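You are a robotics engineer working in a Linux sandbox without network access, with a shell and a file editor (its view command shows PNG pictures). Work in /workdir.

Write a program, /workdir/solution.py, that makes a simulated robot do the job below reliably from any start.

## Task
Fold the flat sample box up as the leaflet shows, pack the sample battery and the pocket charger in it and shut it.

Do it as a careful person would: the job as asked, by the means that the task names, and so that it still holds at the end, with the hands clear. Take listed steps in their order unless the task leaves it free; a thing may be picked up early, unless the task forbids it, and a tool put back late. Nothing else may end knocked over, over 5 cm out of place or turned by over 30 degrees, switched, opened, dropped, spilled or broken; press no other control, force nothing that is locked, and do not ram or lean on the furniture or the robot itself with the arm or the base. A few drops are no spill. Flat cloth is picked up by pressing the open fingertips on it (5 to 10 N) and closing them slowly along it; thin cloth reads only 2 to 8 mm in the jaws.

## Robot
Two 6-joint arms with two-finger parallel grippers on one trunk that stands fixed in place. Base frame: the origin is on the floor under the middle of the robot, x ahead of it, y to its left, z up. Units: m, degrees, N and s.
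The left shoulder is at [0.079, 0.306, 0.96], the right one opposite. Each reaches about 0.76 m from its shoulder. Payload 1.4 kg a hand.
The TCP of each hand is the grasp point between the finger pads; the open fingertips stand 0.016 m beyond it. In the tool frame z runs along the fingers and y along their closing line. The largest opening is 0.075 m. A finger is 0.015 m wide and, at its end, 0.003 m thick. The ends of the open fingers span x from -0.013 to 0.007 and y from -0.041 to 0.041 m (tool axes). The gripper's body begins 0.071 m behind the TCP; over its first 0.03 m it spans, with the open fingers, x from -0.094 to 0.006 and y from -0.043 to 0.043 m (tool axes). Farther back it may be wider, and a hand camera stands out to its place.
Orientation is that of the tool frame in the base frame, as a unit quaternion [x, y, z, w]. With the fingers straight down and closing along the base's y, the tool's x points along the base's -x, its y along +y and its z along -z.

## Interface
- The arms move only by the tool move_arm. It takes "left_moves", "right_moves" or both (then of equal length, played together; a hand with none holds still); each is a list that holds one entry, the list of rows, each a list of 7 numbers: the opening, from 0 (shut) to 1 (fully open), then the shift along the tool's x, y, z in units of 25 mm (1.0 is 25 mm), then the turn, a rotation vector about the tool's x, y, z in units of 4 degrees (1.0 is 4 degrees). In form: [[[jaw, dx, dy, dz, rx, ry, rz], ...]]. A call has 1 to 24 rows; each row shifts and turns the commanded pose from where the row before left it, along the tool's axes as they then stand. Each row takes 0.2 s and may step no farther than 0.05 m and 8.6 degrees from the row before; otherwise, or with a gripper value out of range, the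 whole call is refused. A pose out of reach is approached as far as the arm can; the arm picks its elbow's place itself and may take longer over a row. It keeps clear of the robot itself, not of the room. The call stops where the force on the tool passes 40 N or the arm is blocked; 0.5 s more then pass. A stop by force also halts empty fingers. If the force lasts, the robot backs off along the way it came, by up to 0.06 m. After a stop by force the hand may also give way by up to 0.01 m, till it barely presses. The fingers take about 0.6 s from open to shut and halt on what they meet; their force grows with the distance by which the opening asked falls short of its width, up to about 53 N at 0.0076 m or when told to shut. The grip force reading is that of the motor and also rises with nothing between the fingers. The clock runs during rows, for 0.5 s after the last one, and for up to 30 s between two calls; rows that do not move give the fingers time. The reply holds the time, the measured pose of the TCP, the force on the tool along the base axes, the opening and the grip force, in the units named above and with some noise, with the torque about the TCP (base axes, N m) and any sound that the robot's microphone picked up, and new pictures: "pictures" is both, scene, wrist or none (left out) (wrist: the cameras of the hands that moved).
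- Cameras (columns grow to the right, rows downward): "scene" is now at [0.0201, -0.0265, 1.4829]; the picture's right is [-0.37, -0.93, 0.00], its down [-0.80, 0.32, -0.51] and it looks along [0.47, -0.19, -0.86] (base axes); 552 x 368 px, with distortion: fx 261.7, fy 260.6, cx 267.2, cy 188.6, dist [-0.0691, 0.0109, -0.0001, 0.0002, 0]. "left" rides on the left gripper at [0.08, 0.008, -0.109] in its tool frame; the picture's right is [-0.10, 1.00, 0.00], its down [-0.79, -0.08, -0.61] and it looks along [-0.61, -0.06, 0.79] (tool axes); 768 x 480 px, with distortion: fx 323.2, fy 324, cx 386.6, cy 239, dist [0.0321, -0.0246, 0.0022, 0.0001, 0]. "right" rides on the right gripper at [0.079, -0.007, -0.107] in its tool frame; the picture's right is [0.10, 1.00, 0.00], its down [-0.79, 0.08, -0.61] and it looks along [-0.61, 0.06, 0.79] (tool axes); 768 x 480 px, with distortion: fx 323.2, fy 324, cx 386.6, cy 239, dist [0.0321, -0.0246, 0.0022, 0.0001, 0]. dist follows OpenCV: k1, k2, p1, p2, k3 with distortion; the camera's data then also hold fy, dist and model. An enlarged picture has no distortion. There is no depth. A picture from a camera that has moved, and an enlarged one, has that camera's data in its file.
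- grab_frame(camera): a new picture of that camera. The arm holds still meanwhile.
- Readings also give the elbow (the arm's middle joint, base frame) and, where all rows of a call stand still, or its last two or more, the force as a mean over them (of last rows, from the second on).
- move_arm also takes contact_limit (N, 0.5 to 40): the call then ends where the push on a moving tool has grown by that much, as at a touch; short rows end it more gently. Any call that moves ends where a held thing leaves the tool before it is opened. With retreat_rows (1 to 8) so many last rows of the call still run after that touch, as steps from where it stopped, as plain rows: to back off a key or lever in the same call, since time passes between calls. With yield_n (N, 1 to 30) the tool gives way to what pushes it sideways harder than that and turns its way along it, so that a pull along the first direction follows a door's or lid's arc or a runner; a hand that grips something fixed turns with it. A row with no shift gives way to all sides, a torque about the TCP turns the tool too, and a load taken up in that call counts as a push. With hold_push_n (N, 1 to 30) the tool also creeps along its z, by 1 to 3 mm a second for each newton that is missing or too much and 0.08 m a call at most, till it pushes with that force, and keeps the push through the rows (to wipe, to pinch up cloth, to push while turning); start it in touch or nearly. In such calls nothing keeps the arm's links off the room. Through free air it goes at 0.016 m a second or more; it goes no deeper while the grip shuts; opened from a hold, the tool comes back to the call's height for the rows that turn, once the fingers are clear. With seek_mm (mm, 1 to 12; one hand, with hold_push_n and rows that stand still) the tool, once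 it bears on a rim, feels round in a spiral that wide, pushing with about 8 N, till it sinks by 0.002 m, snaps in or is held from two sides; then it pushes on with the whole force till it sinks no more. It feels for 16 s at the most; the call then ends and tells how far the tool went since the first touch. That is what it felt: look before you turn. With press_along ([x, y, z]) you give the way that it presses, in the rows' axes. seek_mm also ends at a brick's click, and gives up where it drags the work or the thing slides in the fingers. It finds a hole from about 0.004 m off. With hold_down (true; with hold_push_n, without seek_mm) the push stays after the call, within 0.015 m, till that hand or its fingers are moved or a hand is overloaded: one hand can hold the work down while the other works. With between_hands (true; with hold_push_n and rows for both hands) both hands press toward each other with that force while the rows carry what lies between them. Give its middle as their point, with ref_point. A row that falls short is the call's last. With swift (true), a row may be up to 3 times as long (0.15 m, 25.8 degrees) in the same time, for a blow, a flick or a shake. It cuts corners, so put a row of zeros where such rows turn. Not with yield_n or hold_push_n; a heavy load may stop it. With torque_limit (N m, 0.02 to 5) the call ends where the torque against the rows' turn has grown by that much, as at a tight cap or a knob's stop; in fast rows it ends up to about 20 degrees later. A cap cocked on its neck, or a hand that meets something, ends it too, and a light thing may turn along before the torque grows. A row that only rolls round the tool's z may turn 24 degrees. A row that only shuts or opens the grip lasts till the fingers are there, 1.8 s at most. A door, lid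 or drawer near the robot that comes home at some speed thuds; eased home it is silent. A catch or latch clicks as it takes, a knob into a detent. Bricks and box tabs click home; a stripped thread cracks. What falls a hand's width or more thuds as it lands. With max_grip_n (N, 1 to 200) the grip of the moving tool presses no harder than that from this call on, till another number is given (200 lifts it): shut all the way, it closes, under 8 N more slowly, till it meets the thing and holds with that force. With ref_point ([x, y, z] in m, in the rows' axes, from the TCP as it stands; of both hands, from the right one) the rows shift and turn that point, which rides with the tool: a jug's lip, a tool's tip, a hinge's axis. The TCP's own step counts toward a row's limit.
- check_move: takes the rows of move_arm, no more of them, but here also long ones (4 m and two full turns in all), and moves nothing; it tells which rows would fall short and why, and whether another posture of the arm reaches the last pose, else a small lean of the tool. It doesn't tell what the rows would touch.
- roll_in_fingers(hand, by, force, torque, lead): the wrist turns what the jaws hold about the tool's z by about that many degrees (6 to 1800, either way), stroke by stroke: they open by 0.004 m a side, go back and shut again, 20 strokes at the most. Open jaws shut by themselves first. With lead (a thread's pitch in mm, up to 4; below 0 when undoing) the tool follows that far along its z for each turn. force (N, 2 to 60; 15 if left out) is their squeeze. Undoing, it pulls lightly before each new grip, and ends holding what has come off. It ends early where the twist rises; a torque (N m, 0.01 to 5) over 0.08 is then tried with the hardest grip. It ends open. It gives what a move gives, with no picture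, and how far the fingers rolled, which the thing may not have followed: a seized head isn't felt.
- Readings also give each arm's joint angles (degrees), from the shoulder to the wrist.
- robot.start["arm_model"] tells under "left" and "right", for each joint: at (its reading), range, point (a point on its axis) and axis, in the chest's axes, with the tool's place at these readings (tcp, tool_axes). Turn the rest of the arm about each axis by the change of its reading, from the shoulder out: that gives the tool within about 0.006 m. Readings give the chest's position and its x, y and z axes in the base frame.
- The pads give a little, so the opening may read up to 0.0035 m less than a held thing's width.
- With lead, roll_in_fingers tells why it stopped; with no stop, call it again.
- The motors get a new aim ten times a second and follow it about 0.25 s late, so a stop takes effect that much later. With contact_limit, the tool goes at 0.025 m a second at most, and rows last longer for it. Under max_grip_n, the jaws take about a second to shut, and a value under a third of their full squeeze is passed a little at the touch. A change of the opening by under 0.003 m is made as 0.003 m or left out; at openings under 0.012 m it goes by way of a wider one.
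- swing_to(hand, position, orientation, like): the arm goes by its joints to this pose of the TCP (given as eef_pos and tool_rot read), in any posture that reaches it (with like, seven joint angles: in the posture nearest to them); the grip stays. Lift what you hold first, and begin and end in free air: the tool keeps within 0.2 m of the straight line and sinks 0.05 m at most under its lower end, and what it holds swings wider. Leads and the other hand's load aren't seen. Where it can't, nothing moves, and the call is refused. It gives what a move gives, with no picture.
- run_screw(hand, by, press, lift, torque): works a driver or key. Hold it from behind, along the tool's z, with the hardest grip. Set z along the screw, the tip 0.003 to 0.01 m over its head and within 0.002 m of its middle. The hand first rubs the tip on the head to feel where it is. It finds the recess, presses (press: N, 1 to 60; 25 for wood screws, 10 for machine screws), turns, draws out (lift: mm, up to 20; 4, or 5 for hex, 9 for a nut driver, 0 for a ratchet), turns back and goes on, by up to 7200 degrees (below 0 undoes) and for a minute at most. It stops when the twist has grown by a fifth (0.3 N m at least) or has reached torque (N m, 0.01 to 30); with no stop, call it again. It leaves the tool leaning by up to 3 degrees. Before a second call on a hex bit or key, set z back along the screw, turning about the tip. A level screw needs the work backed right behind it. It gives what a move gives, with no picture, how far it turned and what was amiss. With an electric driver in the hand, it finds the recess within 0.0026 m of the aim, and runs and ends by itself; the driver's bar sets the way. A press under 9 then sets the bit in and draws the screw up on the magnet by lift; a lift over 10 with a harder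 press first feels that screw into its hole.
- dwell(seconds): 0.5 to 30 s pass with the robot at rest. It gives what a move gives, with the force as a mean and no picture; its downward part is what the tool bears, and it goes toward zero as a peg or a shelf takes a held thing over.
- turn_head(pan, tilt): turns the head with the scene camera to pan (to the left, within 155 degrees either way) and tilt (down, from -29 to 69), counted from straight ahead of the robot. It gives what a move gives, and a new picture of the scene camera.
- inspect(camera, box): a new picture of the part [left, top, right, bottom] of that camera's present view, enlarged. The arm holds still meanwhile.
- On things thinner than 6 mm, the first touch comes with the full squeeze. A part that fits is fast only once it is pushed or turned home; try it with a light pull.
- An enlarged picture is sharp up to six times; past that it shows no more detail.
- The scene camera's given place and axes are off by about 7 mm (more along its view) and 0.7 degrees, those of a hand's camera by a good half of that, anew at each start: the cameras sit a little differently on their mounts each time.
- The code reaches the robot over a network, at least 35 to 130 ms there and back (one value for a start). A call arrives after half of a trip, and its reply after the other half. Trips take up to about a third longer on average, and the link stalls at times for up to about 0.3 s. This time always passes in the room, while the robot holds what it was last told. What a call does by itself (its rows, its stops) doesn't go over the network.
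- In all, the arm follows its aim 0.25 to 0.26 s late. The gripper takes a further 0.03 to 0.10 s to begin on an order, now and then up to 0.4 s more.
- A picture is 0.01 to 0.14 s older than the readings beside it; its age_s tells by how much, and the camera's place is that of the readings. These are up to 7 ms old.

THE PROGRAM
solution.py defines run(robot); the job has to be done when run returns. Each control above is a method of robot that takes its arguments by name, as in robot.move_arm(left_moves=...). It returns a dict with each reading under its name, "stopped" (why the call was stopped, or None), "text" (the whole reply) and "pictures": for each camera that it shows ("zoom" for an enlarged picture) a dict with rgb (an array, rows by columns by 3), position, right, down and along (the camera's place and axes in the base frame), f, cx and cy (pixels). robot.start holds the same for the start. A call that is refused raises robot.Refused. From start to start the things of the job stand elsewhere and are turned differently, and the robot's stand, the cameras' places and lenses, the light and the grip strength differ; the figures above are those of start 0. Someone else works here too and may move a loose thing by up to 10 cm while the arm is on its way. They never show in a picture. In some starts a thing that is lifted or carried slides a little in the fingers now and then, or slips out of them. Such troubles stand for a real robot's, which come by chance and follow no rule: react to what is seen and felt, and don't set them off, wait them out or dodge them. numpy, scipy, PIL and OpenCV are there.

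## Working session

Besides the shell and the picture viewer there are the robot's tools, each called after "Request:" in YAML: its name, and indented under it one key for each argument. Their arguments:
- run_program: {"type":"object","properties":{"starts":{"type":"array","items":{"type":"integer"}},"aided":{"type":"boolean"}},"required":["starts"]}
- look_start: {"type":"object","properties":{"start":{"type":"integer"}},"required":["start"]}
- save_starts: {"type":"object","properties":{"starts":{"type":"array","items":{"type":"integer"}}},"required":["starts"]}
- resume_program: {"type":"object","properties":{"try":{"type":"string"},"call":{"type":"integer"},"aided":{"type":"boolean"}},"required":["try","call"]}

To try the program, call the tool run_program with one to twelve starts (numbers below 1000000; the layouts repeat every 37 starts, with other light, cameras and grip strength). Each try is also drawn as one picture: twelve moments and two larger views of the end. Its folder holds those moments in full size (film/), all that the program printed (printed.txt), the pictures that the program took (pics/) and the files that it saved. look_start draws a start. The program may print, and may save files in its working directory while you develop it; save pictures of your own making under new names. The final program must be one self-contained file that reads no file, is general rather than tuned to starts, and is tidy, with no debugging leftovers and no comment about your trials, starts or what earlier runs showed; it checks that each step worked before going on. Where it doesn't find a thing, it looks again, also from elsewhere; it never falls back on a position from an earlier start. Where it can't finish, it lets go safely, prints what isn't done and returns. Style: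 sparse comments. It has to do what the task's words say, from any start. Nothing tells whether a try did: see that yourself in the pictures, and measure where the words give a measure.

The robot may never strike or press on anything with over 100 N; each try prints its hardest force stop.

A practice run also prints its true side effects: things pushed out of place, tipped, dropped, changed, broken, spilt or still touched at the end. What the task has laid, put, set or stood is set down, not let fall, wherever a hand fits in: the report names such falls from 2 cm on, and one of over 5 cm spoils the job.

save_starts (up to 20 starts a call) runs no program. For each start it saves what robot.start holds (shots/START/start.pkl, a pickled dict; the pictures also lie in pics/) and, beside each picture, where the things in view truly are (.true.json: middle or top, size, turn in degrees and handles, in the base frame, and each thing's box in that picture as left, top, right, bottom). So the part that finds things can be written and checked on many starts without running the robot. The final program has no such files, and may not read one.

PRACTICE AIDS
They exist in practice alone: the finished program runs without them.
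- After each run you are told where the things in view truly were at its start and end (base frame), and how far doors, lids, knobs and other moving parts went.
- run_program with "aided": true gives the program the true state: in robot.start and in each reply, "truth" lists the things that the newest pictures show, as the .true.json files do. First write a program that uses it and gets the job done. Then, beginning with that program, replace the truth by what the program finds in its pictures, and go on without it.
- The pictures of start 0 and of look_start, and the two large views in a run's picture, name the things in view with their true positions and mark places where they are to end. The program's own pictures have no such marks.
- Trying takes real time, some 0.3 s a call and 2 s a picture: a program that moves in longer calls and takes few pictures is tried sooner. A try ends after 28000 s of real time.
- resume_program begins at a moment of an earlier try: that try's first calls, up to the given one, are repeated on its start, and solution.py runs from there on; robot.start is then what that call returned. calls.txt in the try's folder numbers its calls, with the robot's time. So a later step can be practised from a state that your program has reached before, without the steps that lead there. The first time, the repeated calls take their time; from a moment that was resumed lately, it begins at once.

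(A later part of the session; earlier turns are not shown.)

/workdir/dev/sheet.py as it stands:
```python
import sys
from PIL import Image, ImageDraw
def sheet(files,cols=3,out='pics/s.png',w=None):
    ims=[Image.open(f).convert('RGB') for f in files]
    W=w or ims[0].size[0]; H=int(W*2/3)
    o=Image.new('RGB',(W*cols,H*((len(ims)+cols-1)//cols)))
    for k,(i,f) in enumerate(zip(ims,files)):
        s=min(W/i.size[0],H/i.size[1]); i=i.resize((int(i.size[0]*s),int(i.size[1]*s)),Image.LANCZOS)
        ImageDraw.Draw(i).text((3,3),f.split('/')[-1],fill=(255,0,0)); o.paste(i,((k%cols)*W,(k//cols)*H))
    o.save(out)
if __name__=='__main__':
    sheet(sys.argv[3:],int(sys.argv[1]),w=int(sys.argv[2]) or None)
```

Request:
run_program:
  starts: [17,10,16,19,1]
  aided: true

```text
start 17: the program ran to its end; ended at 1333 s after 527 calls; force stops 0; side effects: none; picture: runs/066_start17/film.png
truly, at the start (base frame, m): flat sample box middle [0.475, -0.108, 0.741], turned -2.0 degrees; sample battery middle [0.578, 0.344, 0.748], turned 70.0 degrees; flat sample box inside top [0.476, -0.106, 0.743], turned -2.0 degrees; pocket charger middle [0.712, -0.331, 0.749], turned -13.0 degrees; flat sample box left front ear middle [0.357, -0.197, 0.741], turned to -0.0 degrees (shut 90.0, open 0.0); flat sample box left side middle [0.36, -0.104, 0.741], turned to -0.0 degrees (shut 90.0, open 0.0); flat sample box front wall middle [0.472, -0.204, 0.741], turned to -0.0 degrees (shut 90.0, open 0.0); flat sample box wall top middle [0.471, -0.236, 0.741], turned to -0.0 degrees (shut 90.0, open 0.0); flat sample box inner wall middle [0.47, -0.268, 0.741], turned to -0.0 degrees (shut 90.0, open 0.0); flat sample box left back ear middle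 [0.363, -0.012, 0.741], turned to 0.0 degrees (shut 90.0, open 0.0); flat sample box back wall middle [0.479, -0.012, 0.741], turned to -0.0 degrees (shut 90.0, open 0.0); flat sample box right front ear middle [0.588, -0.204, 0.741], turned to -0.0 degrees (shut 90.0, open 0.0); flat sample box right side middle [0.591, -0.112, 0.741], turned to -0.0 degrees (shut 90.0, open 0.0); flat sample box left lid wing middle [0.378, 0.084, 0.741], turned to 0.0 degrees (shut 90.0, open 0.0); flat sample box lid middle [0.482, 0.078, 0.741], turned to -0.0 degrees (shut 90.0, open 0.0); flat sample box right back ear middle [0.594, -0.019, 0.741], turned to 0.0 degrees (shut 90.0, open 0.0)
truly, at the end (base frame, m): flat sample box middle [0.396, -0.052, 0.741], turned 0.0 degrees; sample battery middle [0.36, -0.044, 0.751], turned -179.0 degrees; flat sample box wall top middle [0.396, -0.115, 0.8], turned to 85.6 degrees (shut 90.0, open 0.0); flat sample box front wall middle [0.396, -0.119, 0.771], turned to 89.6 degrees (shut 90.0, open 0.0)
truly, parts that move: flat sample box left front ear turns from 90 (shut) to 0 (open) degrees: -0 at the start, -11.3 to 150.3 on the way, 89.6 at the end; flat sample box left side turns from 90 (shut) to 0 (open) degrees: -0 at the start, -0 to 140.2 on the way, 90.1 at the end; flat sample box front wall turns from 90 (shut) to 0 (open) degrees: -0 at the start, -0 to 91.6 on the way, 89.6 at the end; flat sample box wall top turns from 90 (shut) to 0 (open) degrees: -0 at the start, -0.2 to 96.9 on the way, 85.6 at the end; flat sample box inner wall turns from 90 (shut) to 0 (open) degrees: -0 at the start, -0.1 to 94.9 on the way, 94.8 at the end; flat sample box left back ear turns from 90 (shut) to 0 (open) degrees: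 0 at the start, -11.3 to 150.3 on the way, 89.5 at the end; flat sample box back wall turns from 90 (shut) to 0 (open) degrees: -0 at the start, -0.4 to 90.4 on the way, 87.8 at the end; flat sample box right front ear turns from 90 (shut) to 0 (open) degrees: -0 at the start, -3.2 to 138.2 on the way, 89.6 at the end
The box is folded, packed and shut.
END box 0.396 -0.052 0 err(4,5,0.0) S+~90 S-~90 FE+~90 FE-=90 fr=90 top=86(est 81) in~98 BE+~88 BE-~83 bk~90 lid~91 flap~63 W+~89 W-~94 527 calls

start 10: the program ran to its end; ended at 1194 s after 462 calls; force stops 0; side effects: none; picture: runs/066_start10/film.png
truly, at the start (base frame, m): flat sample box middle [0.365, -0.009, 0.741], turned -34.0 degrees; sample battery middle [0.366, 0.348, 0.748], turned 95.0 degrees; flat sample box inside top [0.366, -0.008, 0.743], turned -34.0 degrees; pocket charger middle [0.393, -0.251, 0.749], turned 75.0 degrees; flat sample box left lid wing middle [0.385, 0.206, 0.741], turned to 0.0 degrees (shut 90.0, open 0.0); flat sample box left back ear middle [0.321, 0.132, 0.741], turned to 0.0 degrees (shut 90.0, open 0.0); flat sample box lid middle [0.469, 0.145, 0.741], turned to -0.0 degrees (shut 90.0, open 0.0); flat sample box back wall middle [0.418, 0.07, 0.741], turned to -0.0 degrees (shut 90.0, open 0.0); flat sample box wall top middle [0.293, -0.115, 0.741], turned to -0.0 degrees (shut 90.0, open 0.0); flat sample box front wall middle [0.311, -0.088, 0.741], turned to -0.0 degrees (shut 90.0, open 0.0); flat sample box inner wall middle [0.275, -0.142, 0.741], turned to -0.0 degrees (shut 90.0, open 0.0); flat sample box left side middle [0.269, 0.056, 0.741], turned to -0.0 degrees (shut 90.0, open 0.0); flat sample box lid flap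 middle [0.517, 0.216, 0.741], turned to -0.0 degrees (shut 90.0, open 0.0); flat sample box right front ear middle [0.408, -0.15, 0.741], turned to -0.0 degrees (shut 90.0, open 0.0); flat sample box left front ear middle [0.217, -0.021, 0.741], turned to -0.0 degrees (shut 90.0, open 0.0); flat sample box right side middle [0.461, -0.074, 0.741], turned to -0.0 degrees (shut 90.0, open 0.0)
truly, at the end (base frame, m): sample battery middle [0.381, -0.039, 0.751], turned -1.0 degrees
truly, parts that move: flat sample box left lid wing turns from 90 (shut) to 0 (open) degrees: 0 at the start, 0 to 150.2 on the way, 89.1 at the end; flat sample box left back ear turns from 90 (shut) to 0 (open) degrees: 0 at the start, -3.9 to 151 on the way, 89.4 at the end; flat sample box lid turns from 90 (shut) to 0 (open) degrees: -0 at the start, -0 to 92 on the way, 91.9 at the end; flat sample box back wall turns from 90 (shut) to 0 (open) degrees: -0 at the start, -0.4 to 90.4 on the way, 87.8 at the end; flat sample box wall top turns from 90 (shut) to 0 (open) degrees: -0 at the start, -0.1 to 97 on the way, 81.4 at the end; flat sample box front wall turns from 90 (shut) to 0 (open) degrees: -0 at the start, -0 to 91 on the way, 89.6 at the end; flat sample box inner wall turns from 90 (shut) to 0 (open) degrees: -0 at the start, -0 to 98.1 on the way, 97.8 at the end; flat sample box left side turns from 90 (shut) to 0 (open) degrees: -0 at the start, -0 to 136.6 on the way, 89.3 at the end
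The box is folded, packed and shut.
END box 0.421 -0.048 -1 err(0,2,0.4) S+~90 S-~90 FE+~90 FE-~90 fr~90 top~81 in~98 BE+~92 BE-~93 bk~88 lid~93 flap~86 W+~90 W-~92 462 calls

start 16: the program ran to its end; ended at 1250 s after 527 calls; force stops 0; side effects: none; picture: runs/066_start16/film.png
truly, at the start (base frame, m): flat sample box middle [0.505, -0.073, 0.741], turned 156.0 degrees; sample battery middle [0.464, 0.258, 0.748], turned 159.0 degrees; flat sample box inside top [0.504, -0.074, 0.743], turned 156.0 degrees; pocket charger middle [0.4, -0.449, 0.749], turned 22.0 degrees; flat sample box right lid wing middle [0.333, -0.203, 0.741], turned to 0.0 degrees (shut 90.0, open 0.0); flat sample box right back ear middle [0.361, -0.11, 0.741], turned to 0.0 degrees (shut 90.0, open 0.0); flat sample box lid middle [0.428, -0.242, 0.741], turned to -0.0 degrees (shut 90.0, open 0.0); flat sample box back wall middle [0.465, -0.16, 0.741], turned to -0.0 degrees (shut 90.0, open 0.0); flat sample box right side middle [0.399, -0.025, 0.741], turned to -0.0 degrees (shut 90.0, open 0.0); flat sample box lid flap middle [0.393, -0.321, 0.741], turned to -0.0 degrees (shut 90.0, open 0.0); flat sample box left lid wing middle [0.521, -0.288, 0.741], turned to 0.0 degrees (shut 90.0, open 0.0); flat sample box right front ear middle [0.438, 0.059, 0.741], turned to -0.0 degrees (shut 90.0, open 0.0); flat sample box left back ear middle [0.572, -0.205, 0.741], turned to 0.0 degrees (shut 90.0, open 0.0); flat sample box front wall middle [0.544, 0.015, 0.741], turned to -0.0 degrees (shut 90.0, open 0.0); flat sample box left side middle [0.61, -0.12, 0.741], turned to -0.0 degrees (shut 90.0, open 0.0); flat sample box wall top middle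 [0.557, 0.044, 0.741], turned to -0.0 degrees (shut 90.0, open 0.0)
truly, at the end (base frame, m): flat sample box middle [0.403, 0.061, 0.741], turned 179.0 degrees; sample battery middle [0.371, 0.06, 0.751], turned -179.0 degrees; flat sample box wall top middle [0.404, 0.124, 0.8], turned to 86.6 degrees (shut 90.0, open 0.0); flat sample box front wall middle [0.404, 0.127, 0.771], turned to 89.6 degrees (shut 90.0, open 0.0); flat sample box inner wall middle [0.404, 0.121, 0.771], turned to 93.8 degrees (shut 90.0, open 0.0); flat sample box lid flap middle [0.404, 0.116, 0.773], turned to 85.7 degrees (shut 90.0, open 0.0)
truly, parts that move: flat sample box right lid wing turns from 90 (shut) to 0 (open) degrees: 0 at the start, 0 to 150.1 on the way, 88.8 at the end; flat sample box right back ear turns from 90 (shut) to 0 (open) degrees: 0 at the start, -4.4 to 151.2 on the way, 89.4 at the end; flat sample box lid turns from 90 (shut) to 0 (open) degrees: -0 at the start, -0 to 92.9 on the way, 92.9 at the end; flat sample box back wall turns from 90 (shut) to 0 (open) degrees: -0 at the start, -0.6 to 90.4 on the way, 87.9 at the end; flat sample box right side turns from 90 (shut) to 0 (open) degrees: -0 at the start, -0 to 136.4 on the way, 90.2 at the end; flat sample box lid flap turns from 90 (shut) to 0 (open) degrees: -0 at the start, -17.5 to 116.5 on the way, 85.7 at the end; flat sample box left lid wing turns from 90 (shut) to 0 (open) degrees: 0 at the start, 0 to 151.8 on the way, 89.7 at the end; flat sample box right front ear turns from 90 (shut) to 0 (open) degrees: -0 at the start, -4.5 to 151.9 on the way, 89.6 at the end
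The box is folded, packed and shut.
END box 0.403 -0.061 1 err(-6,-0,-1.2) S+~90 S-~90 FE+~90 FE-=90 fr=90 top=87(est 81) in=94(est 98) BE+~90 BE-~93 bk~87 lid~93 flap=86(est 75) W+~91 W-~91 527 calls

start 19: the program ran to its end; ended at 1391 s after 557 calls; force stops 0; side effects: none; picture: runs/066_start19/film.png
truly, at the start (base frame, m): flat sample box middle [0.51, 0.026, 0.741], turned 24.0 degrees; sample battery middle [0.551, 0.309, 0.748], turned -118.0 degrees; flat sample box inside top [0.51, 0.028, 0.743], turned 24.0 degrees; pocket charger middle [0.405, -0.255, 0.749], turned 142.0 degrees; flat sample box left front ear middle [0.442, -0.105, 0.741], turned to -0.0 degrees (shut 90.0, open 0.0); flat sample box left side middle [0.405, -0.021, 0.741], turned to -0.0 degrees (shut 90.0, open 0.0); flat sample box left back ear middle [0.367, 0.064, 0.741], turned to 0.0 degrees (shut 90.0, open 0.0); flat sample box front wall middle [0.549, -0.061, 0.741], turned to -0.0 degrees (shut 90.0, open 0.0); flat sample box wall top middle [0.562, -0.091, 0.741], turned to -0.0 degrees (shut 90.0, open 0.0); flat sample box inner wall middle [0.575, -0.12, 0.741], turned to -0.0 degrees (shut 90.0, open 0.0); flat sample box left lid wing middle [0.339, 0.157, 0.741], turned to 0.0 degrees (shut 90.0, open 0.0); flat sample box back wall middle [0.472, 0.114, 0.741], turned to -0.0 degrees (shut 90.0, open 0.0); flat sample box lid flap middle [0.4, 0.275, 0.741], turned to -0.0 degrees (shut 90.0, open 0.0); flat sample box lid middle [0.435, 0.197, 0.741], turned to -0.0 degrees (shut 90.0, open 0.0); flat sample box right front ear middle [0.653, -0.012, 0.741], turned to -0.0 degrees (shut 90.0, open 0.0); flat sample box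 right side middle [0.616, 0.073, 0.741], turned to -0.0 degrees (shut 90.0, open 0.0)
truly, at the end (base frame, m): flat sample box middle [0.398, -0.05, 0.741], turned -2.0 degrees; sample battery middle [0.362, -0.044, 0.751], turned -2.0 degrees; flat sample box wall top middle [0.396, -0.114, 0.8], turned to 80.6 degrees (shut 90.0, open 0.0)
truly, parts that move: flat sample box left front ear turns from 90 (shut) to 0 (open) degrees: -0 at the start, -3.2 to 150.6 on the way, 89.6 at the end; flat sample box left side turns from 90 (shut) to 0 (open) degrees: -0 at the start, -0 to 135.4 on the way, 89.8 at the end; flat sample box left back ear turns from 90 (shut) to 0 (open) degrees: 0 at the start, -3.2 to 150.5 on the way, 89.4 at the end; flat sample box front wall turns from 90 (shut) to 0 (open) degrees: -0 at the start, -0 to 91.3 on the way, 89.6 at the end; flat sample box wall top turns from 90 (shut) to 0 (open) degrees: -0 at the start, -0 to 96.8 on the way, 80.6 at the end; flat sample box inner wall turns from 90 (shut) to 0 (open) degrees: -0 at the start, -0 to 110.3 on the way, 98.6 at the end; flat sample box left lid wing turns from 90 (shut) to 0 (open) degrees: 0 at the start, 0 to 150.6 on the way, 89.2 at the end; flat sample box back wall turns from 90 (shut) to 0 (open) degrees: -0 at the start, -1 to 90.4 on the way, 88 at the end
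The box is folded, packed and shut.
END box 0.398 -0.050 -2 err(5,2,-0.5) S+~90 S-~90 FE+~90 FE-=90 fr~90 top=81 in~98 BE+~92 BE-~92 bk~90 lid~93 flap~105 W+~88 W-~92 557 calls

start 1: the program ran to its end; ended at 1245 s after 499 calls; force stops 0; side effects: none; picture: runs/066_start1/film.png
truly, at the start (base frame, m): flat sample box middle [0.511, -0.093, 0.741], turned -5.0 degrees; sample battery middle [0.401, 0.304, 0.748], turned -94.0 degrees; flat sample box inside top [0.511, -0.091, 0.743], turned -5.0 degrees; pocket charger middle [0.655, -0.461, 0.749], turned 29.0 degrees; flat sample box left lid wing middle [0.425, 0.105, 0.741], turned to 0.0 degrees (shut 90.0, open 0.0); flat sample box left back ear middle [0.404, 0.01, 0.741], turned to 0.0 degrees (shut 90.0, open 0.0); flat sample box left side middle [0.396, -0.082, 0.741], turned to -0.0 degrees (shut 90.0, open 0.0); flat sample box lid middle [0.528, 0.092, 0.741], turned to -0.0 degrees (shut 90.0, open 0.0); flat sample box back wall middle [0.52, 0.002, 0.741], turned to -0.0 degrees (shut 90.0, open 0.0); flat sample box lid flap middle [0.536, 0.178, 0.741], turned to -0.0 degrees (shut 90.0, open 0.0); flat sample box left front ear middle [0.387, -0.175, 0.741], turned to -0.0 degrees (shut 90.0, open 0.0); flat sample box right lid wing middle [0.631, 0.086, 0.741], turned to 0.0 degrees (shut 90.0, open 0.0); flat sample box right back ear middle [0.634, -0.012, 0.741], turned to 0.0 degrees (shut 90.0, open 0.0); flat sample box front wall middle [0.502, -0.189, 0.741], turned to -0.0 degrees (shut 90.0, open 0.0); flat sample box right side middle [0.626, -0.104, 0.741], turned to -0.0 degrees (shut 90.0, open 0.0); flat sample box wall top middle [0.499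, -0.221, 0.741], turned to -0.0 degrees (shut 90.0, open 0.0)
truly, at the end (base frame, m): flat sample box middle [0.405, -0.049, 0.741], turned -2.0 degrees; sample battery middle [0.369, -0.043, 0.751], turned -1.0 degrees; flat sample box wall top middle [0.403, -0.112, 0.8], turned to 85.7 degrees (shut 90.0, open 0.0)
truly, parts that move: flat sample box left lid wing turns from 90 (shut) to 0 (open) degrees: 0 at the start, 0 to 150.8 on the way, 89.3 at the end; flat sample box left back ear turns from 90 (shut) to 0 (open) degrees: 0 at the start, -1.9 to 150.8 on the way, 89.4 at the end; flat sample box left side turns from 90 (shut) to 0 (open) degrees: -0 at the start, -0 to 134.6 on the way, 89.3 at the end; flat sample box lid turns from 90 (shut) to 0 (open) degrees: -0 at the start, -0 to 92.1 on the way, 92.1 at the end; flat sample box back wall turns from 90 (shut) to 0 (open) degrees: -0 at the start, -0.4 to 90.4 on the way, 87.8 at the end; flat sample box lid flap turns from 90 (shut) to 0 (open) degrees: -0 at the start, -15.8 to 112.8 on the way, 87.7 at the end; flat sample box left front ear turns from 90 (shut) to 0 (open) degrees: -0 at the start, -1.9 to 151 on the way, 89.6 at the end; flat sample box right lid wing turns from 90 (shut) to 0 (open) degrees: 0 at the start, 0 to 150.2 on the way, 88.9 at the end
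The box is folded, packed and shut.
END box 0.405 -0.049 -2 err(1,-2,0.5) S+~90 S-~90 FE+~90 FE-=90 fr~90 top=86(est 81) in~98 BE+~84 BE-~86 bk~87 lid~93 flap~75 W+~91 W-~90 499 calls
```

```bash
cd /workdir && dev/sm 066
```

```text
## 066_start1
   [444 1108s] ===== packing the charger  AGAIN (prev 435) after box 0.436 -0.048 -60 err(-0,-2,0.9) TRAY BE+~84 BE-~86 bk~22 lid~23 flap~52 W+~91 W-~90 1s
   last: [499 1245s] see box 0.405 -0.049 -2 err(1,-2,0.5) TRAY BE+~84 BE-~86 bk~87 lid~93 flap~75 W+~91 W-~90 2s | moves 11
## 066_start10
   last: [462 1194s] see box 0.421 -0.048 -1 err(0,2,0.4) TRAY BE+~92 BE-~93 bk~88 lid~93 flap~86 W+~90 W-~92 2s | moves 10
## 066_start16
   [138 254s] ===== the far side  AGAIN (prev 109) after box 0.397 -0.094 -20 err(-7,-1,-0.6) S+~6 2s
   [469 1124s] find battery [  0.361   0.012 136.75 ] err(-28,5,-84) z0.751 tilt0
   [470 1124s] ===== packing the battery  AGAIN (prev 445) after box 0.408 -0.020 -49 err(-7,0,-1.0) TRAY BE+~90 BE-~93 bk~20 lid~20 flap~58 W+~91 W-=89 1s
   [520 1229s] see box 0.403 -0.060 1 err(-6,-1,-0.8) TRAY BE+~90 BE-~93 bk~86 lid~82 flap=95(est 80) W+~91 W-~91 2s
   last: [527 1250s] see box 0.403 -0.061 1 err(-6,-0,-1.2) TRAY BE+~90 BE-~93 bk~87 lid~93 flap=86(est 75) W+~91 W-~91 2s | moves 13
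## 066_start17
   [439 1128s] ===== packing the battery  AGAIN (prev 429) after box 0.452 -0.050 7 err(4,2,-0.6) TRAY BE+~88 BE-~83 bk~19 lid=19 flap=62 W+~89 W-=90(est 94) 1s
   [473 1198s] ===== packing the charger  AGAIN (prev 464) after box 0.424 -0.051 -65 err(4,2,-0.4) TRAY BE+~88 BE-~83 bk~19 lid~22 flap~58 W+~89 W-~94 1s
   last: [527 1333s] see box 0.396 -0.052 0 err(4,5,0.0) TRAY BE+~88 BE-~83 bk~90 lid~91 flap~63 W+~89 W-~94 2s | moves 14
## 066_start19
   last: [557 1391s] see box 0.398 -0.050 -2 err(5,2,-0.5) TRAY BE+~92 BE-~92 bk~90 lid~93 flap~105 W+~88 W-~92 2s | moves 17
```

View /workdir/runs/066_start17/film.png

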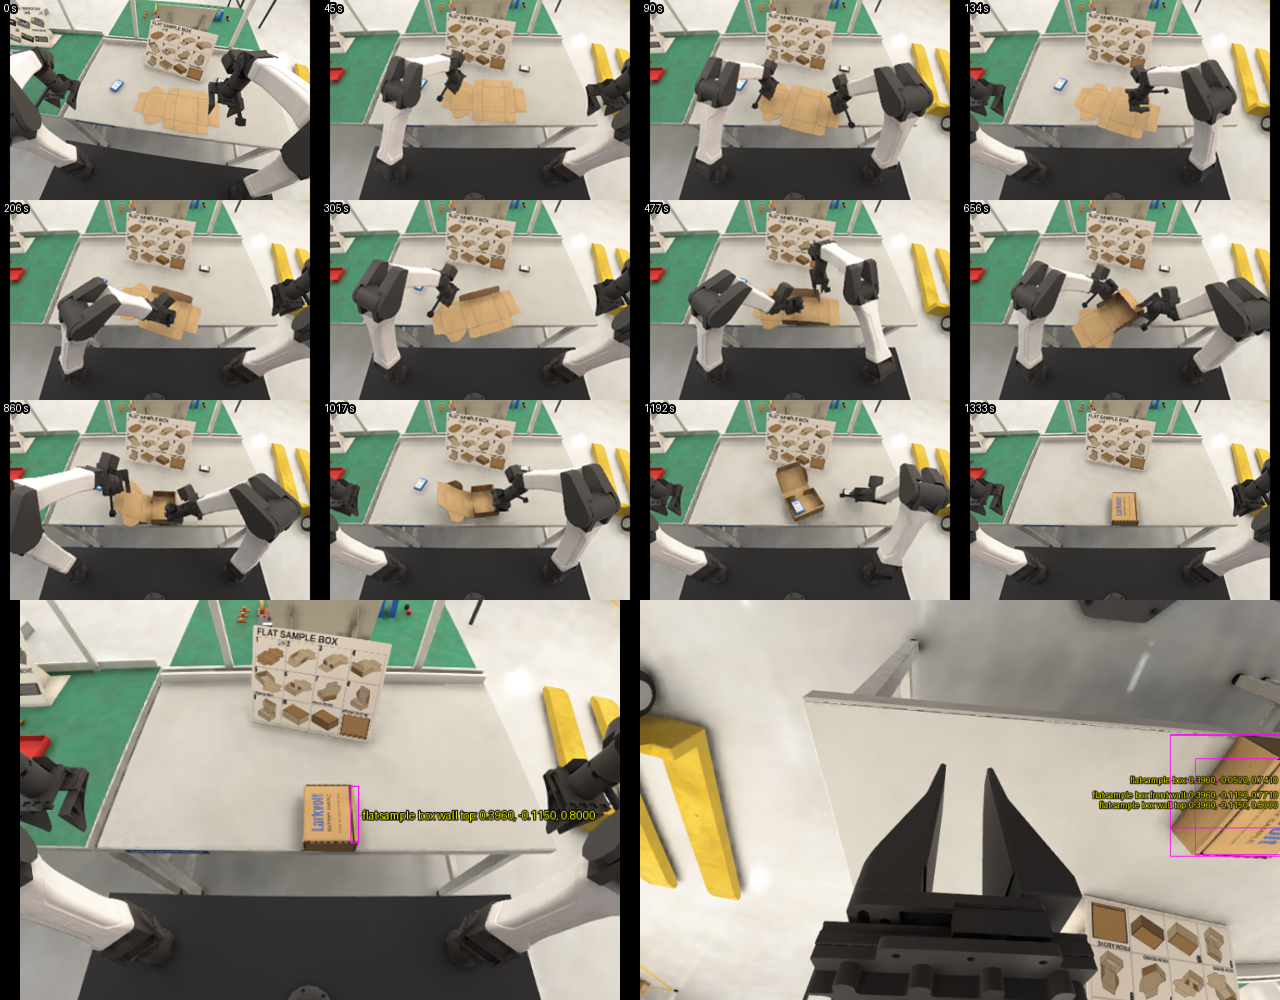

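```bash
cd /workdir && dev/lg 066_start16 100 175 | cut -c1-200; echo ...; dev/lg 066_start16 440 530 | cut -c1-220; ls runs/066_start16/pics | sed -n '1,400p' | tr '\n' ' ' | tail -c 1500
```

```text
   [101 176s] learn right [-2.2 -2.  -1.5] [0.4 0.  0. ] mount [-0.2  2.2 -2.3] 3 
   [104 179s] learn right [ 1.8  0.3 -0.5] [0.2 0.3 0.1] mount [ 0.1  2.2 -2.1] 4 
   [107 184s] learn right [ 0.5 -0.6  0.5] [ 0.1 -0.1 -0.3] mount [ 0.2  2.2 -2.3] 5  > 0.401 -0.084 -18 err(-7,-1,-0.3) 
[109 188s] ===== the far side
   [111 188s] move_box [  0.39   -0.098 -20.   ] > 0.399 -0.093 -19 err(-7,-1,-0.6)  > 0.397 -0.094 -20 err(-7,-1,-0.6) S+~6
[138 254s] ===== the far side > 0.397 -0.094 -20 err(-7,-1,-0.8) S+~73
[153 290s] ===== the near side
   [155 290s] move_box [ 0.415 -0.053 20.   ] > 0.429 -0.054 9 err(-7,-1,-0.6) S+~73

...

   [444 1074s] find battery [ 0.395 -0.109 90.   ] err(-4,-1,-1) z0.751 tilt0 > 0.431 -0.111 1 err(-7,-1,-0.4) TRAY BE bk~20 lid~20 flap=62 W+~91 W-~91
[445 1074s] ===== packing the charger
   [446 1074s] move_box [  0.4    -0.018 -50.   ] > 0.408 -0.020 -49 err(-7,-0,-1.0) TRAY BE bk~20 lid~20 flap~58 W+~91 W-=89
   [456 1097s] carry_in charger
   [468 1124s] find charger [ 0.436 -0.039 37.   ] err(-3,1,-3) z0.752 tilt0
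   [469 1124s] find battery [  0.361   0.012 136.75 ] err(-28,5,-84) z0.751 tilt0 > 0.408 -0.020 -49 err(-7,0,-1.0) TRAY BE bk~20 lid~20 flap~58 W+~91 W-=89
[470 1124s] ===== packing the battery
   [471 1124s] carry_in battery
   [482 1144s] find battery [ 0.383  0.005 38.5  ] err(-4,1,-2) z0.751 tilt0 > 0.408 -0.020 -49 err(-7,-1,-0.6) TRAY BE bk~20 lid~20 flap~58 W+~91 W-=89
[486 1144s] ===== tucking the flap in
   [486 1144s] move_box [ 0.4   -0.048  0.   ] > 0.407 -0.048 1 err(-7,0,-0.2) TRAY BE bk~20 lid=18 flap=62 W+~91 W-=89 > 0.403 -0.060 1 err(-6,-1,-0.8) TRAY BE bk~86 lid~82 flap=95(est 80) W+~91 W-~91
[520 1229s] ===== shutting the lid > 0.403 -0.061 1 err(-6,-0,-1.2) TRAY BE bk~87 lid~93 flap=86(est 75) W+~91 W-~91
   [527 1250s] END 1415s real {'swing_to': 1, 'move_arm': 931, 'turn_head': 2, 'inspect': 78, 'grab_frame': 12, 'dwell': 225}

5_zoom.png 384_zoom.json 384_zoom.png 385_zoom.json 385_zoom.png 386_zoom.json 386_zoom.png 390_zoom.json 390_zoom.png 400_zoom.json 400_zoom.png 401_zoom.json 401_zoom.png 402_zoom.json 402_zoom.png 406_zoom.json 406_zoom.png 415_zoom.json 415_zoom.png 416_zoom.json 416_zoom.png 417_zoom.json 417_zoom.png 420_zoom.json 420_zoom.png 426_zoom.json 426_zoom.png 427_zoom.json 427_zoom.png 428_zoom.json 428_zoom.png 431_zoom.json 431_zoom.png 441_zoom.json 441_zoom.png 442_zoom.json 442_zoom.png 443_zoom.json 443_zoom.png 445_zoom.json 445_zoom.png 452_zoom.json 452_zoom.png 453_zoom.json 453_zoom.png 454_zoom.json 454_zoom.png 458_zoom.json 458_zoom.png 468_zoom.json 468_zoom.png 469_zoom.json 469_zoom.png 470_zoom.json 470_zoom.png 473_zoom.json 473_zoom.png 483_zoom.json 483_zoom.png 484_zoom.json 484_zoom.png 485_zoom.json 485_zoom.png 487_left.json 487_left.png 496_zoom.json 496_zoom.png 497_zoom.json 497_zoom.png 498_zoom.json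 498_zoom.png 500_zoom.json 500_zoom.png 508_zoom.json 508_zoom.png 509_zoom.json 509_zoom.png 511_right.json 511_right.png 521_zoom.json 521_zoom.png 522_zoom.json 522_zoom.png 523_zoom.json 523_zoom.png 524_zoom.json 524_zoom.png 526_right.json 526_right.png 535_zoom.json 535_zoom.png 536_zoom.json 536_zoom.png 537_zoom.json 537_zoom.png 538_zoom.json 538_zoom.png 539_zoom.json 539_zoom.png 542_zoom.json 542_zoom.png 549_zoom.json 549_zoom.png 552_zoom.json 552_zoom.png 575_zoom.json 575_zoom.png 577_zoom.json 577_zoom.png 582_zoom.json 582_zoom.png 
```

```bash
cd /workdir && grep -E "move_box|=====|slide_item" runs/066_start19/log.txt | cut -c1-100; cat runs/066_start19/printed.txt | head
```

```text
[13 7s] ===== the calibration
[28 30s] ===== the calibration
[30 30s] slide_item battery [0.484 0.428]
[40 60s] slide_item charger [ 0.412 -0.352]
[50 78s] move_box [ 0.4   -0.048 -2.5  ]
[65 107s] move_box [ 0.4   -0.048 -2.5  ]
[76 141s] move_box [ 0.4   -0.048 -2.5  ]
[89 175s] move_box [ 0.4   -0.048 -2.5  ]
[125 243s] ===== the far side
[127 243s] move_box [ 0.4   -0.048 -2.5  ]
[142 277s] move_box [ 0.4   -0.048 -2.5  ]
[169 349s] ===== the far side
[182 393s] ===== the near side
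[184 393s] move_box [ 0.43  -0.048 20.   ]
[211 461s] ===== the near side
[224 503s] ===== the far front ear
[226 503s] move_box [  0.4    -0.048 -17.5  ]
[249 572s] ===== the near front ear
[251 572s] move_box [ 0.4   -0.048  0.   ]
[272 639s] ===== the front wall
[287 679s] ===== the inner wall
[289 679s] move_box [ 0.41  -0.048  7.5  ]
[329 779s] ===== the far back ear
[331 779s] move_box [ 0.4   -0.048 10.   ]
[353 848s] ===== the near back ear
[355 848s] move_box [  0.4    -0.048 -27.5  ]
[376 917s] ===== lifting the lid
[378 917s] move_box [ 0.4   -0.048  0.   ]
[402 986s] ===== the back wall
[417 1031s] ===== the far wing
[419 1031s] move_box [ 0.4   -0.048 15.   ]
[441 1099s] ===== the near wing
[443 1099s] move_box [ 0.45  -0.048  7.5  ]
[466 1169s] ===== the flap
[480 1212s] ===== packing the battery
[482 1212s] move_box [  0.425  -0.048 -47.5  ]
[504 1260s] ===== packing the charger
[518 1282s] ===== tucking the flap in
[518 1282s] move_box [ 0.4   -0.048 -2.5  ]
[550 1368s] ===== shutting the lid
The box is folded, packed and shut.
END box 0.398 -0.050 -2 err(5,2,-0.5) S+~90 S-~90 FE+~90 FE-=90 fr~90 top=81 in~98 BE+~92 BE-~92 bk~90 lid~93 flap~105 W+~88 W-~92 557 calls
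```

```bash
cd /workdir && sed -n '/\[28 /,/\[170 /p' runs/066_start19/log.txt | cut -c1-160 | grep -v learn; grep -n "inspect" runs/066_start16/calls.txt | sed -n '1,3p'; grep -nE "^ *(46[6-9]|47[0-3])[ :.]" runs/066_start16/calls.txt | cut -c1-200
```

```text
[28 30s] see box 0.510 0.026 24 err(6,-2,-0.6)  1s
[28 30s] ===== the calibration
[30 30s] slide_item battery [0.484 0.428]
[40 60s] find battery [  0.486   0.427 154.5  ] err(7,-3,2) z0.748 tilt0
[40 60s] slide_item charger [ 0.412 -0.352]
[50 78s] find charger [ 0.417 -0.353 53.   ] err(2,-2,2) z0.749 tilt0
[50 78s] move_box [ 0.4   -0.048 -2.5  ]
[63 107s] see box 0.433 -0.037 7 err(5,-2,-0.9)  2s
[65 107s] move_box [ 0.4   -0.048 -2.5  ]
[74 141s] see box 0.411 -0.045 2 err(5,-2,-0.8)  1s
[76 141s] move_box [ 0.4   -0.048 -2.5  ]
[87 175s] see box 0.404 -0.046 0 err(5,-2,-0.2)  1s
[89 175s] move_box [ 0.4   -0.048 -2.5  ]
[102 210s] see box 0.403 -0.046 0 err(4,-2,-0.6)  1s
[125 243s] see box 0.403 -0.046 0 err(4,-2,-0.6)  1s
[125 243s] ===== the far side
[127 243s] move_box [ 0.4   -0.048 -2.5  ]
[140 277s] see box 0.402 -0.046 0 err(4,-2,-0.8)  1s
[142 277s] move_box [ 0.4   -0.048 -2.5  ]
[155 312s] see box 0.401 -0.046 -1 err(5,-2,0.2)  1s
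[169 349s] see box 0.402 -0.047 -1 err(5,-1,0.2) S+~71 1s
[169 349s] ===== the far side
[182 393s] see box 0.403 -0.048 0 err(5,-2,-0.8) S+~81 1s
[182 393s] ===== the near side
[184 393s] move_box [ 0.43  -0.048 20.   ]
[197 425s] see box 0.419 -0.045 14 err(5,-2,-0.2) S+~81 1s
[211 461s] see box 0.422 -0.046 16 err(7,-1,-0.3) S+~81 S-~65 1s
[211 461s] ===== the near side
[224 503s] see box 0.422 -0.046 16 err(5,-1,-0.5) S+~81 S-~78 1s
[224 503s] ===== the far front ear
[226 503s] move_box [  0.4    -0.048 -17.5  ]
[235 530s] see box 0.399 -0.045 -17 err(6,-3,0.1) S+~81 S-~78 1s
[249 572s] see box 0.399 -0.048 -19 err(5,-3,0.0) S+~81 S-~78 FE+~95 1s
[249 572s] ===== the near front ear
[251 572s] move_box [ 0.4   -0.048  0.   ]
[258 596s] see box 0.396 -0.047 0 err(6,-2,-0.2) S+~81 S-~78 FE+~95 1s
[272 639s] see box 0.397 -0.047 1 err(5,-2,-0.6) S+~81 S-~78 FE+~95 FE-=90 1s
[272 639s] ===== the front wall
[287 679s] see box 0.397 -0.048 1 err(5,-2,-0.6) S+~81 S-~78 FE+~94 FE-=90 fr=50 top=1 in=1 2s
[287 679s] ===== the inner wall
[289 679s] move_box [ 0.41  -0.048  7.5  ]
[297 715s] see box 0.405 -0.045 8 err(5,-2,-0.1) S+~81 S-~78 FE+~94 FE-=90 fr=49 top=1 in=1 1s
[324 766s] heard click, click
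[329 779s] see box 0.409 -0.044 8 err(5,-2,-0.3) S+~90 S-~90 FE+~90 FE-=90 fr~90 top~81 in~98 1s
[329 779s] ===== the far back ear
[331 779s] move_box [ 0.4   -0.048 10.   ]
[339 803s] see box 0.396 -0.045 10 err(4,-2,-0.8) S+~90 S-~90 FE+~90 FE-=90 fr~90 top=80 in~98 1s
[353 848s] see box 0.396 -0.045 10 err(5,-2,-0.4) S+~90 S-~90 FE+~90 FE-=90 fr~90 top=80 in~98 BE+~92 1s
[353 848s] ===== the near back ear
[355 848s] move_box [  0.4    -0.048 -27.5  ]
[362 873s] see box 0.397 -0.050 -26 err(5,-1,-0.8) S+~90 S-~90 FE+=90 FE-~90 fr=90 top=80 in~98 BE+~92 1s
[376 917s] see box 0.396 -0.049 -26 err(5,-1,-0.8) S+~90 S-~90 FE+=90 FE-~90 fr=90 top=80 in~98 BE+~92 BE-~92 1s
[376 917s] ===== lifting the lid
[378 917s] move_box [ 0.4   -0.048  0.   ]
[387 943s] see box 0.396 -0.045 1 err(6,-2,-0.6) S+~90 S-~90 FE+~90 FE-=90 fr~90 top=80 in~98 BE+~92 BE-~92 1s
[402 986s] see box 0.397 -0.046 0 err(6,-1,-0.4) S+~90 S-~90 FE+~90 FE-=90 fr~90 top=80 in~98 BE+~92 BE-~92 lid=13 1s
[402 986s] ===== the back wall
[417 1031s] see box 0.399 -0.046 0 err(6,-1,-0.8) S+~90 S-~90 FE+~90 FE-=90 fr~90 top=80 in~98 BE+~92 BE-~92 bk~32 lid=18 2s
[417 1031s] ===== the far wing
[419 1031s] move_box [ 0.4   -0.048 15.   ]
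[427 1055s] see box 0.396 -0.047 15 err(6,-1,-0.4) S+~90 S-~90 FE+~90 FE-=90 fr~90 top~81 in~98 BE+~92 BE-~92 bk~32 lid=18 1s
[441 1099s] see box 0.396 -0.048 15 err(5,1,-0.8) S+~90 S-~90 FE+~90 FE-=90 fr~90 top=80 in~98 BE+~92 BE-~92 bk~32 lid=18(est 22) W+~88 1s
[441 1099s] ===== the near wing
[443 1099s] move_box [ 0.45  -0.048  7.5  ]
[451 1123s] see box 0.447 -0.043 8 err(5,1,-0.3) S+~90 S-~90 FE+~90 FE-~90 fr~90 top~81 in~98 BE+~92 BE-~92 bk~32 lid=18(est 22) W+~88 1s
[466 1169s] see box 0.448 -0.041 9 err(5,-1,-0.9) S+~90 S-~90 FE+~90 FE-~90 fr~90 top~81 in~98 BE+~92 BE-~92 bk~32 lid=18 W+~88 W-=90 1s
[466 1169s] ===== the flap
[480 1212s] see box 0.449 -0.042 8 err(6,-1,-0.5) S+~90 S-~90 FE+~90 FE-~90 fr~90 top~81 in~98 BE+~92 BE-~92 bk~21 lid=18 flap=62 W+~88 W-=90 1s
[480 1212s] ===== packing the battery
[482 1212s] move_box [  0.425  -0.048 -47.5  ]
[490 1236s] see box 0.425 -0.046 -47 err(6,-0,0.4) S+~90 S-~90 FE+=90 FE-~90 fr~90 top~81 in~98 BE+~92 BE-~92 bk~21 lid~20 flap~63 W+~88 W-~92 1s
[492 1236s] carry_in battery
[503 1260s] find battery [ 0.414 -0.017 40.   ] err(11,-0,-4) z0.751 tilt0
[504 1260s] see box 0.425 -0.046 -47 err(6,-1,0.4) S+~90 S-~90 FE+=90 FE-~90 fr~90 top~81 in~98 BE+~92 BE-~92 bk~21 lid~20 flap~63 W+~88 W-~92 1s
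[504 1260s] ===== packing the charger
[505 1260s] carry_in charger
[516 1282s] find charger [ 0.46  -0.066 44.5  ] err(6,-2,0) z0.752 tilt0
[518 1282s] see box 0.425 -0.046 -47 err(6,-1,0.4) S+~90 S-~90 FE+=90 FE-~90 fr~90 top~81 in~98 BE+~92 BE-~92 bk~21 lid~20 flap~63 W+~88 W-~92 1s
[518 1282s] ===== tucking the flap in
[518 1282s] move_box [ 0.4   -0.048 -2.5  ]
[525 1308s] see box 0.396 -0.046 -3 err(6,3,0.5) S+~90 S-~90 FE+~90 FE-=90 fr~90 top=81 in~98 BE+~92 BE-~92 bk~21 lid=17 flap=61 W+~88 W-=90 1s
[550 1368s] see box 0.398 -0.049 -2 err(7,4,-0.3) S+~90 S-~90 FE+~90 FE-=90 fr~90 top=81 in~98 BE+~92 BE-~92 bk~93 lid~80 flap~75 W+~88 W-~92 2s
[550 1368s] ===== shutting the lid
[557 1391s] see box 0.398 -0.050 -2 err(5,2,-0.5) S+~90 S-~90 FE+~90 FE-=90 fr~90 top=81 in~98 BE+~92 BE-~92 bk~90 lid~93 flap~105 W+~88 W-~92 2s
[557 1391s] END 1566s real {'swing_to': 1, 'move_arm': 1002, 'turn_head': 1, 'inspect': 90, 'grab_frame': 12, 'dwell': 240}
6:6 6.9 s inspect
8:8 8.3 s inspect
9:9 8.6 s inspect
466:466 1118.1 s move_arm
467:467 1123.7 s move_arm
468:468 1123.8 s inspect
469:469 1123.9 s inspect
470:470 1124.0 s inspect
471:471 1124.3 s inspect
472:472 1128.5 s move_arm
473:473 1128.5 s grab_frame
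```

```bash
cd /workdir && python3 dev/sheet.py 3 420 runs/066_start16/pics/{521,522,523,524}_zoom.png runs/066_start16/pics/526_right.png runs/066_start16/pics/535_zoom.png; ls pics | head
```

```text
all.png
c00.png
c01.png
c02.png
c03.png
c04.png
c05.png
c06.png
c07.png
c08.png
```

```bash
cd /workdir && cat dev/sheet.py | head -20; ls -t pics | head -3
```

```text
import sys
from PIL import Image, ImageDraw
def sheet(files,cols=3,out='pics/s.png',w=None):
    ims=[Image.open(f).convert('RGB') for f in files]
    W=w or ims[0].size[0]; H=int(W*2/3)
    o=Image.new('RGB',(W*cols,H*((len(ims)+cols-1)//cols)))
    for k,(i,f) in enumerate(zip(ims,files)):
        s=min(W/i.size[0],H/i.size[1]); i=i.resize((int(i.size[0]*s),int(i.size[1]*s)),Image.LANCZOS)
        ImageDraw.Draw(i).text((3,3),f.split('/')[-1],fill=(255,0,0)); o.paste(i,((k%cols)*W,(k//cols)*H))
    o.save(out)
if __name__=='__main__':
    sheet(sys.argv[3:],int(sys.argv[1]),w=int(sys.argv[2]) or None)
s.png
s1.png
s2.png
```

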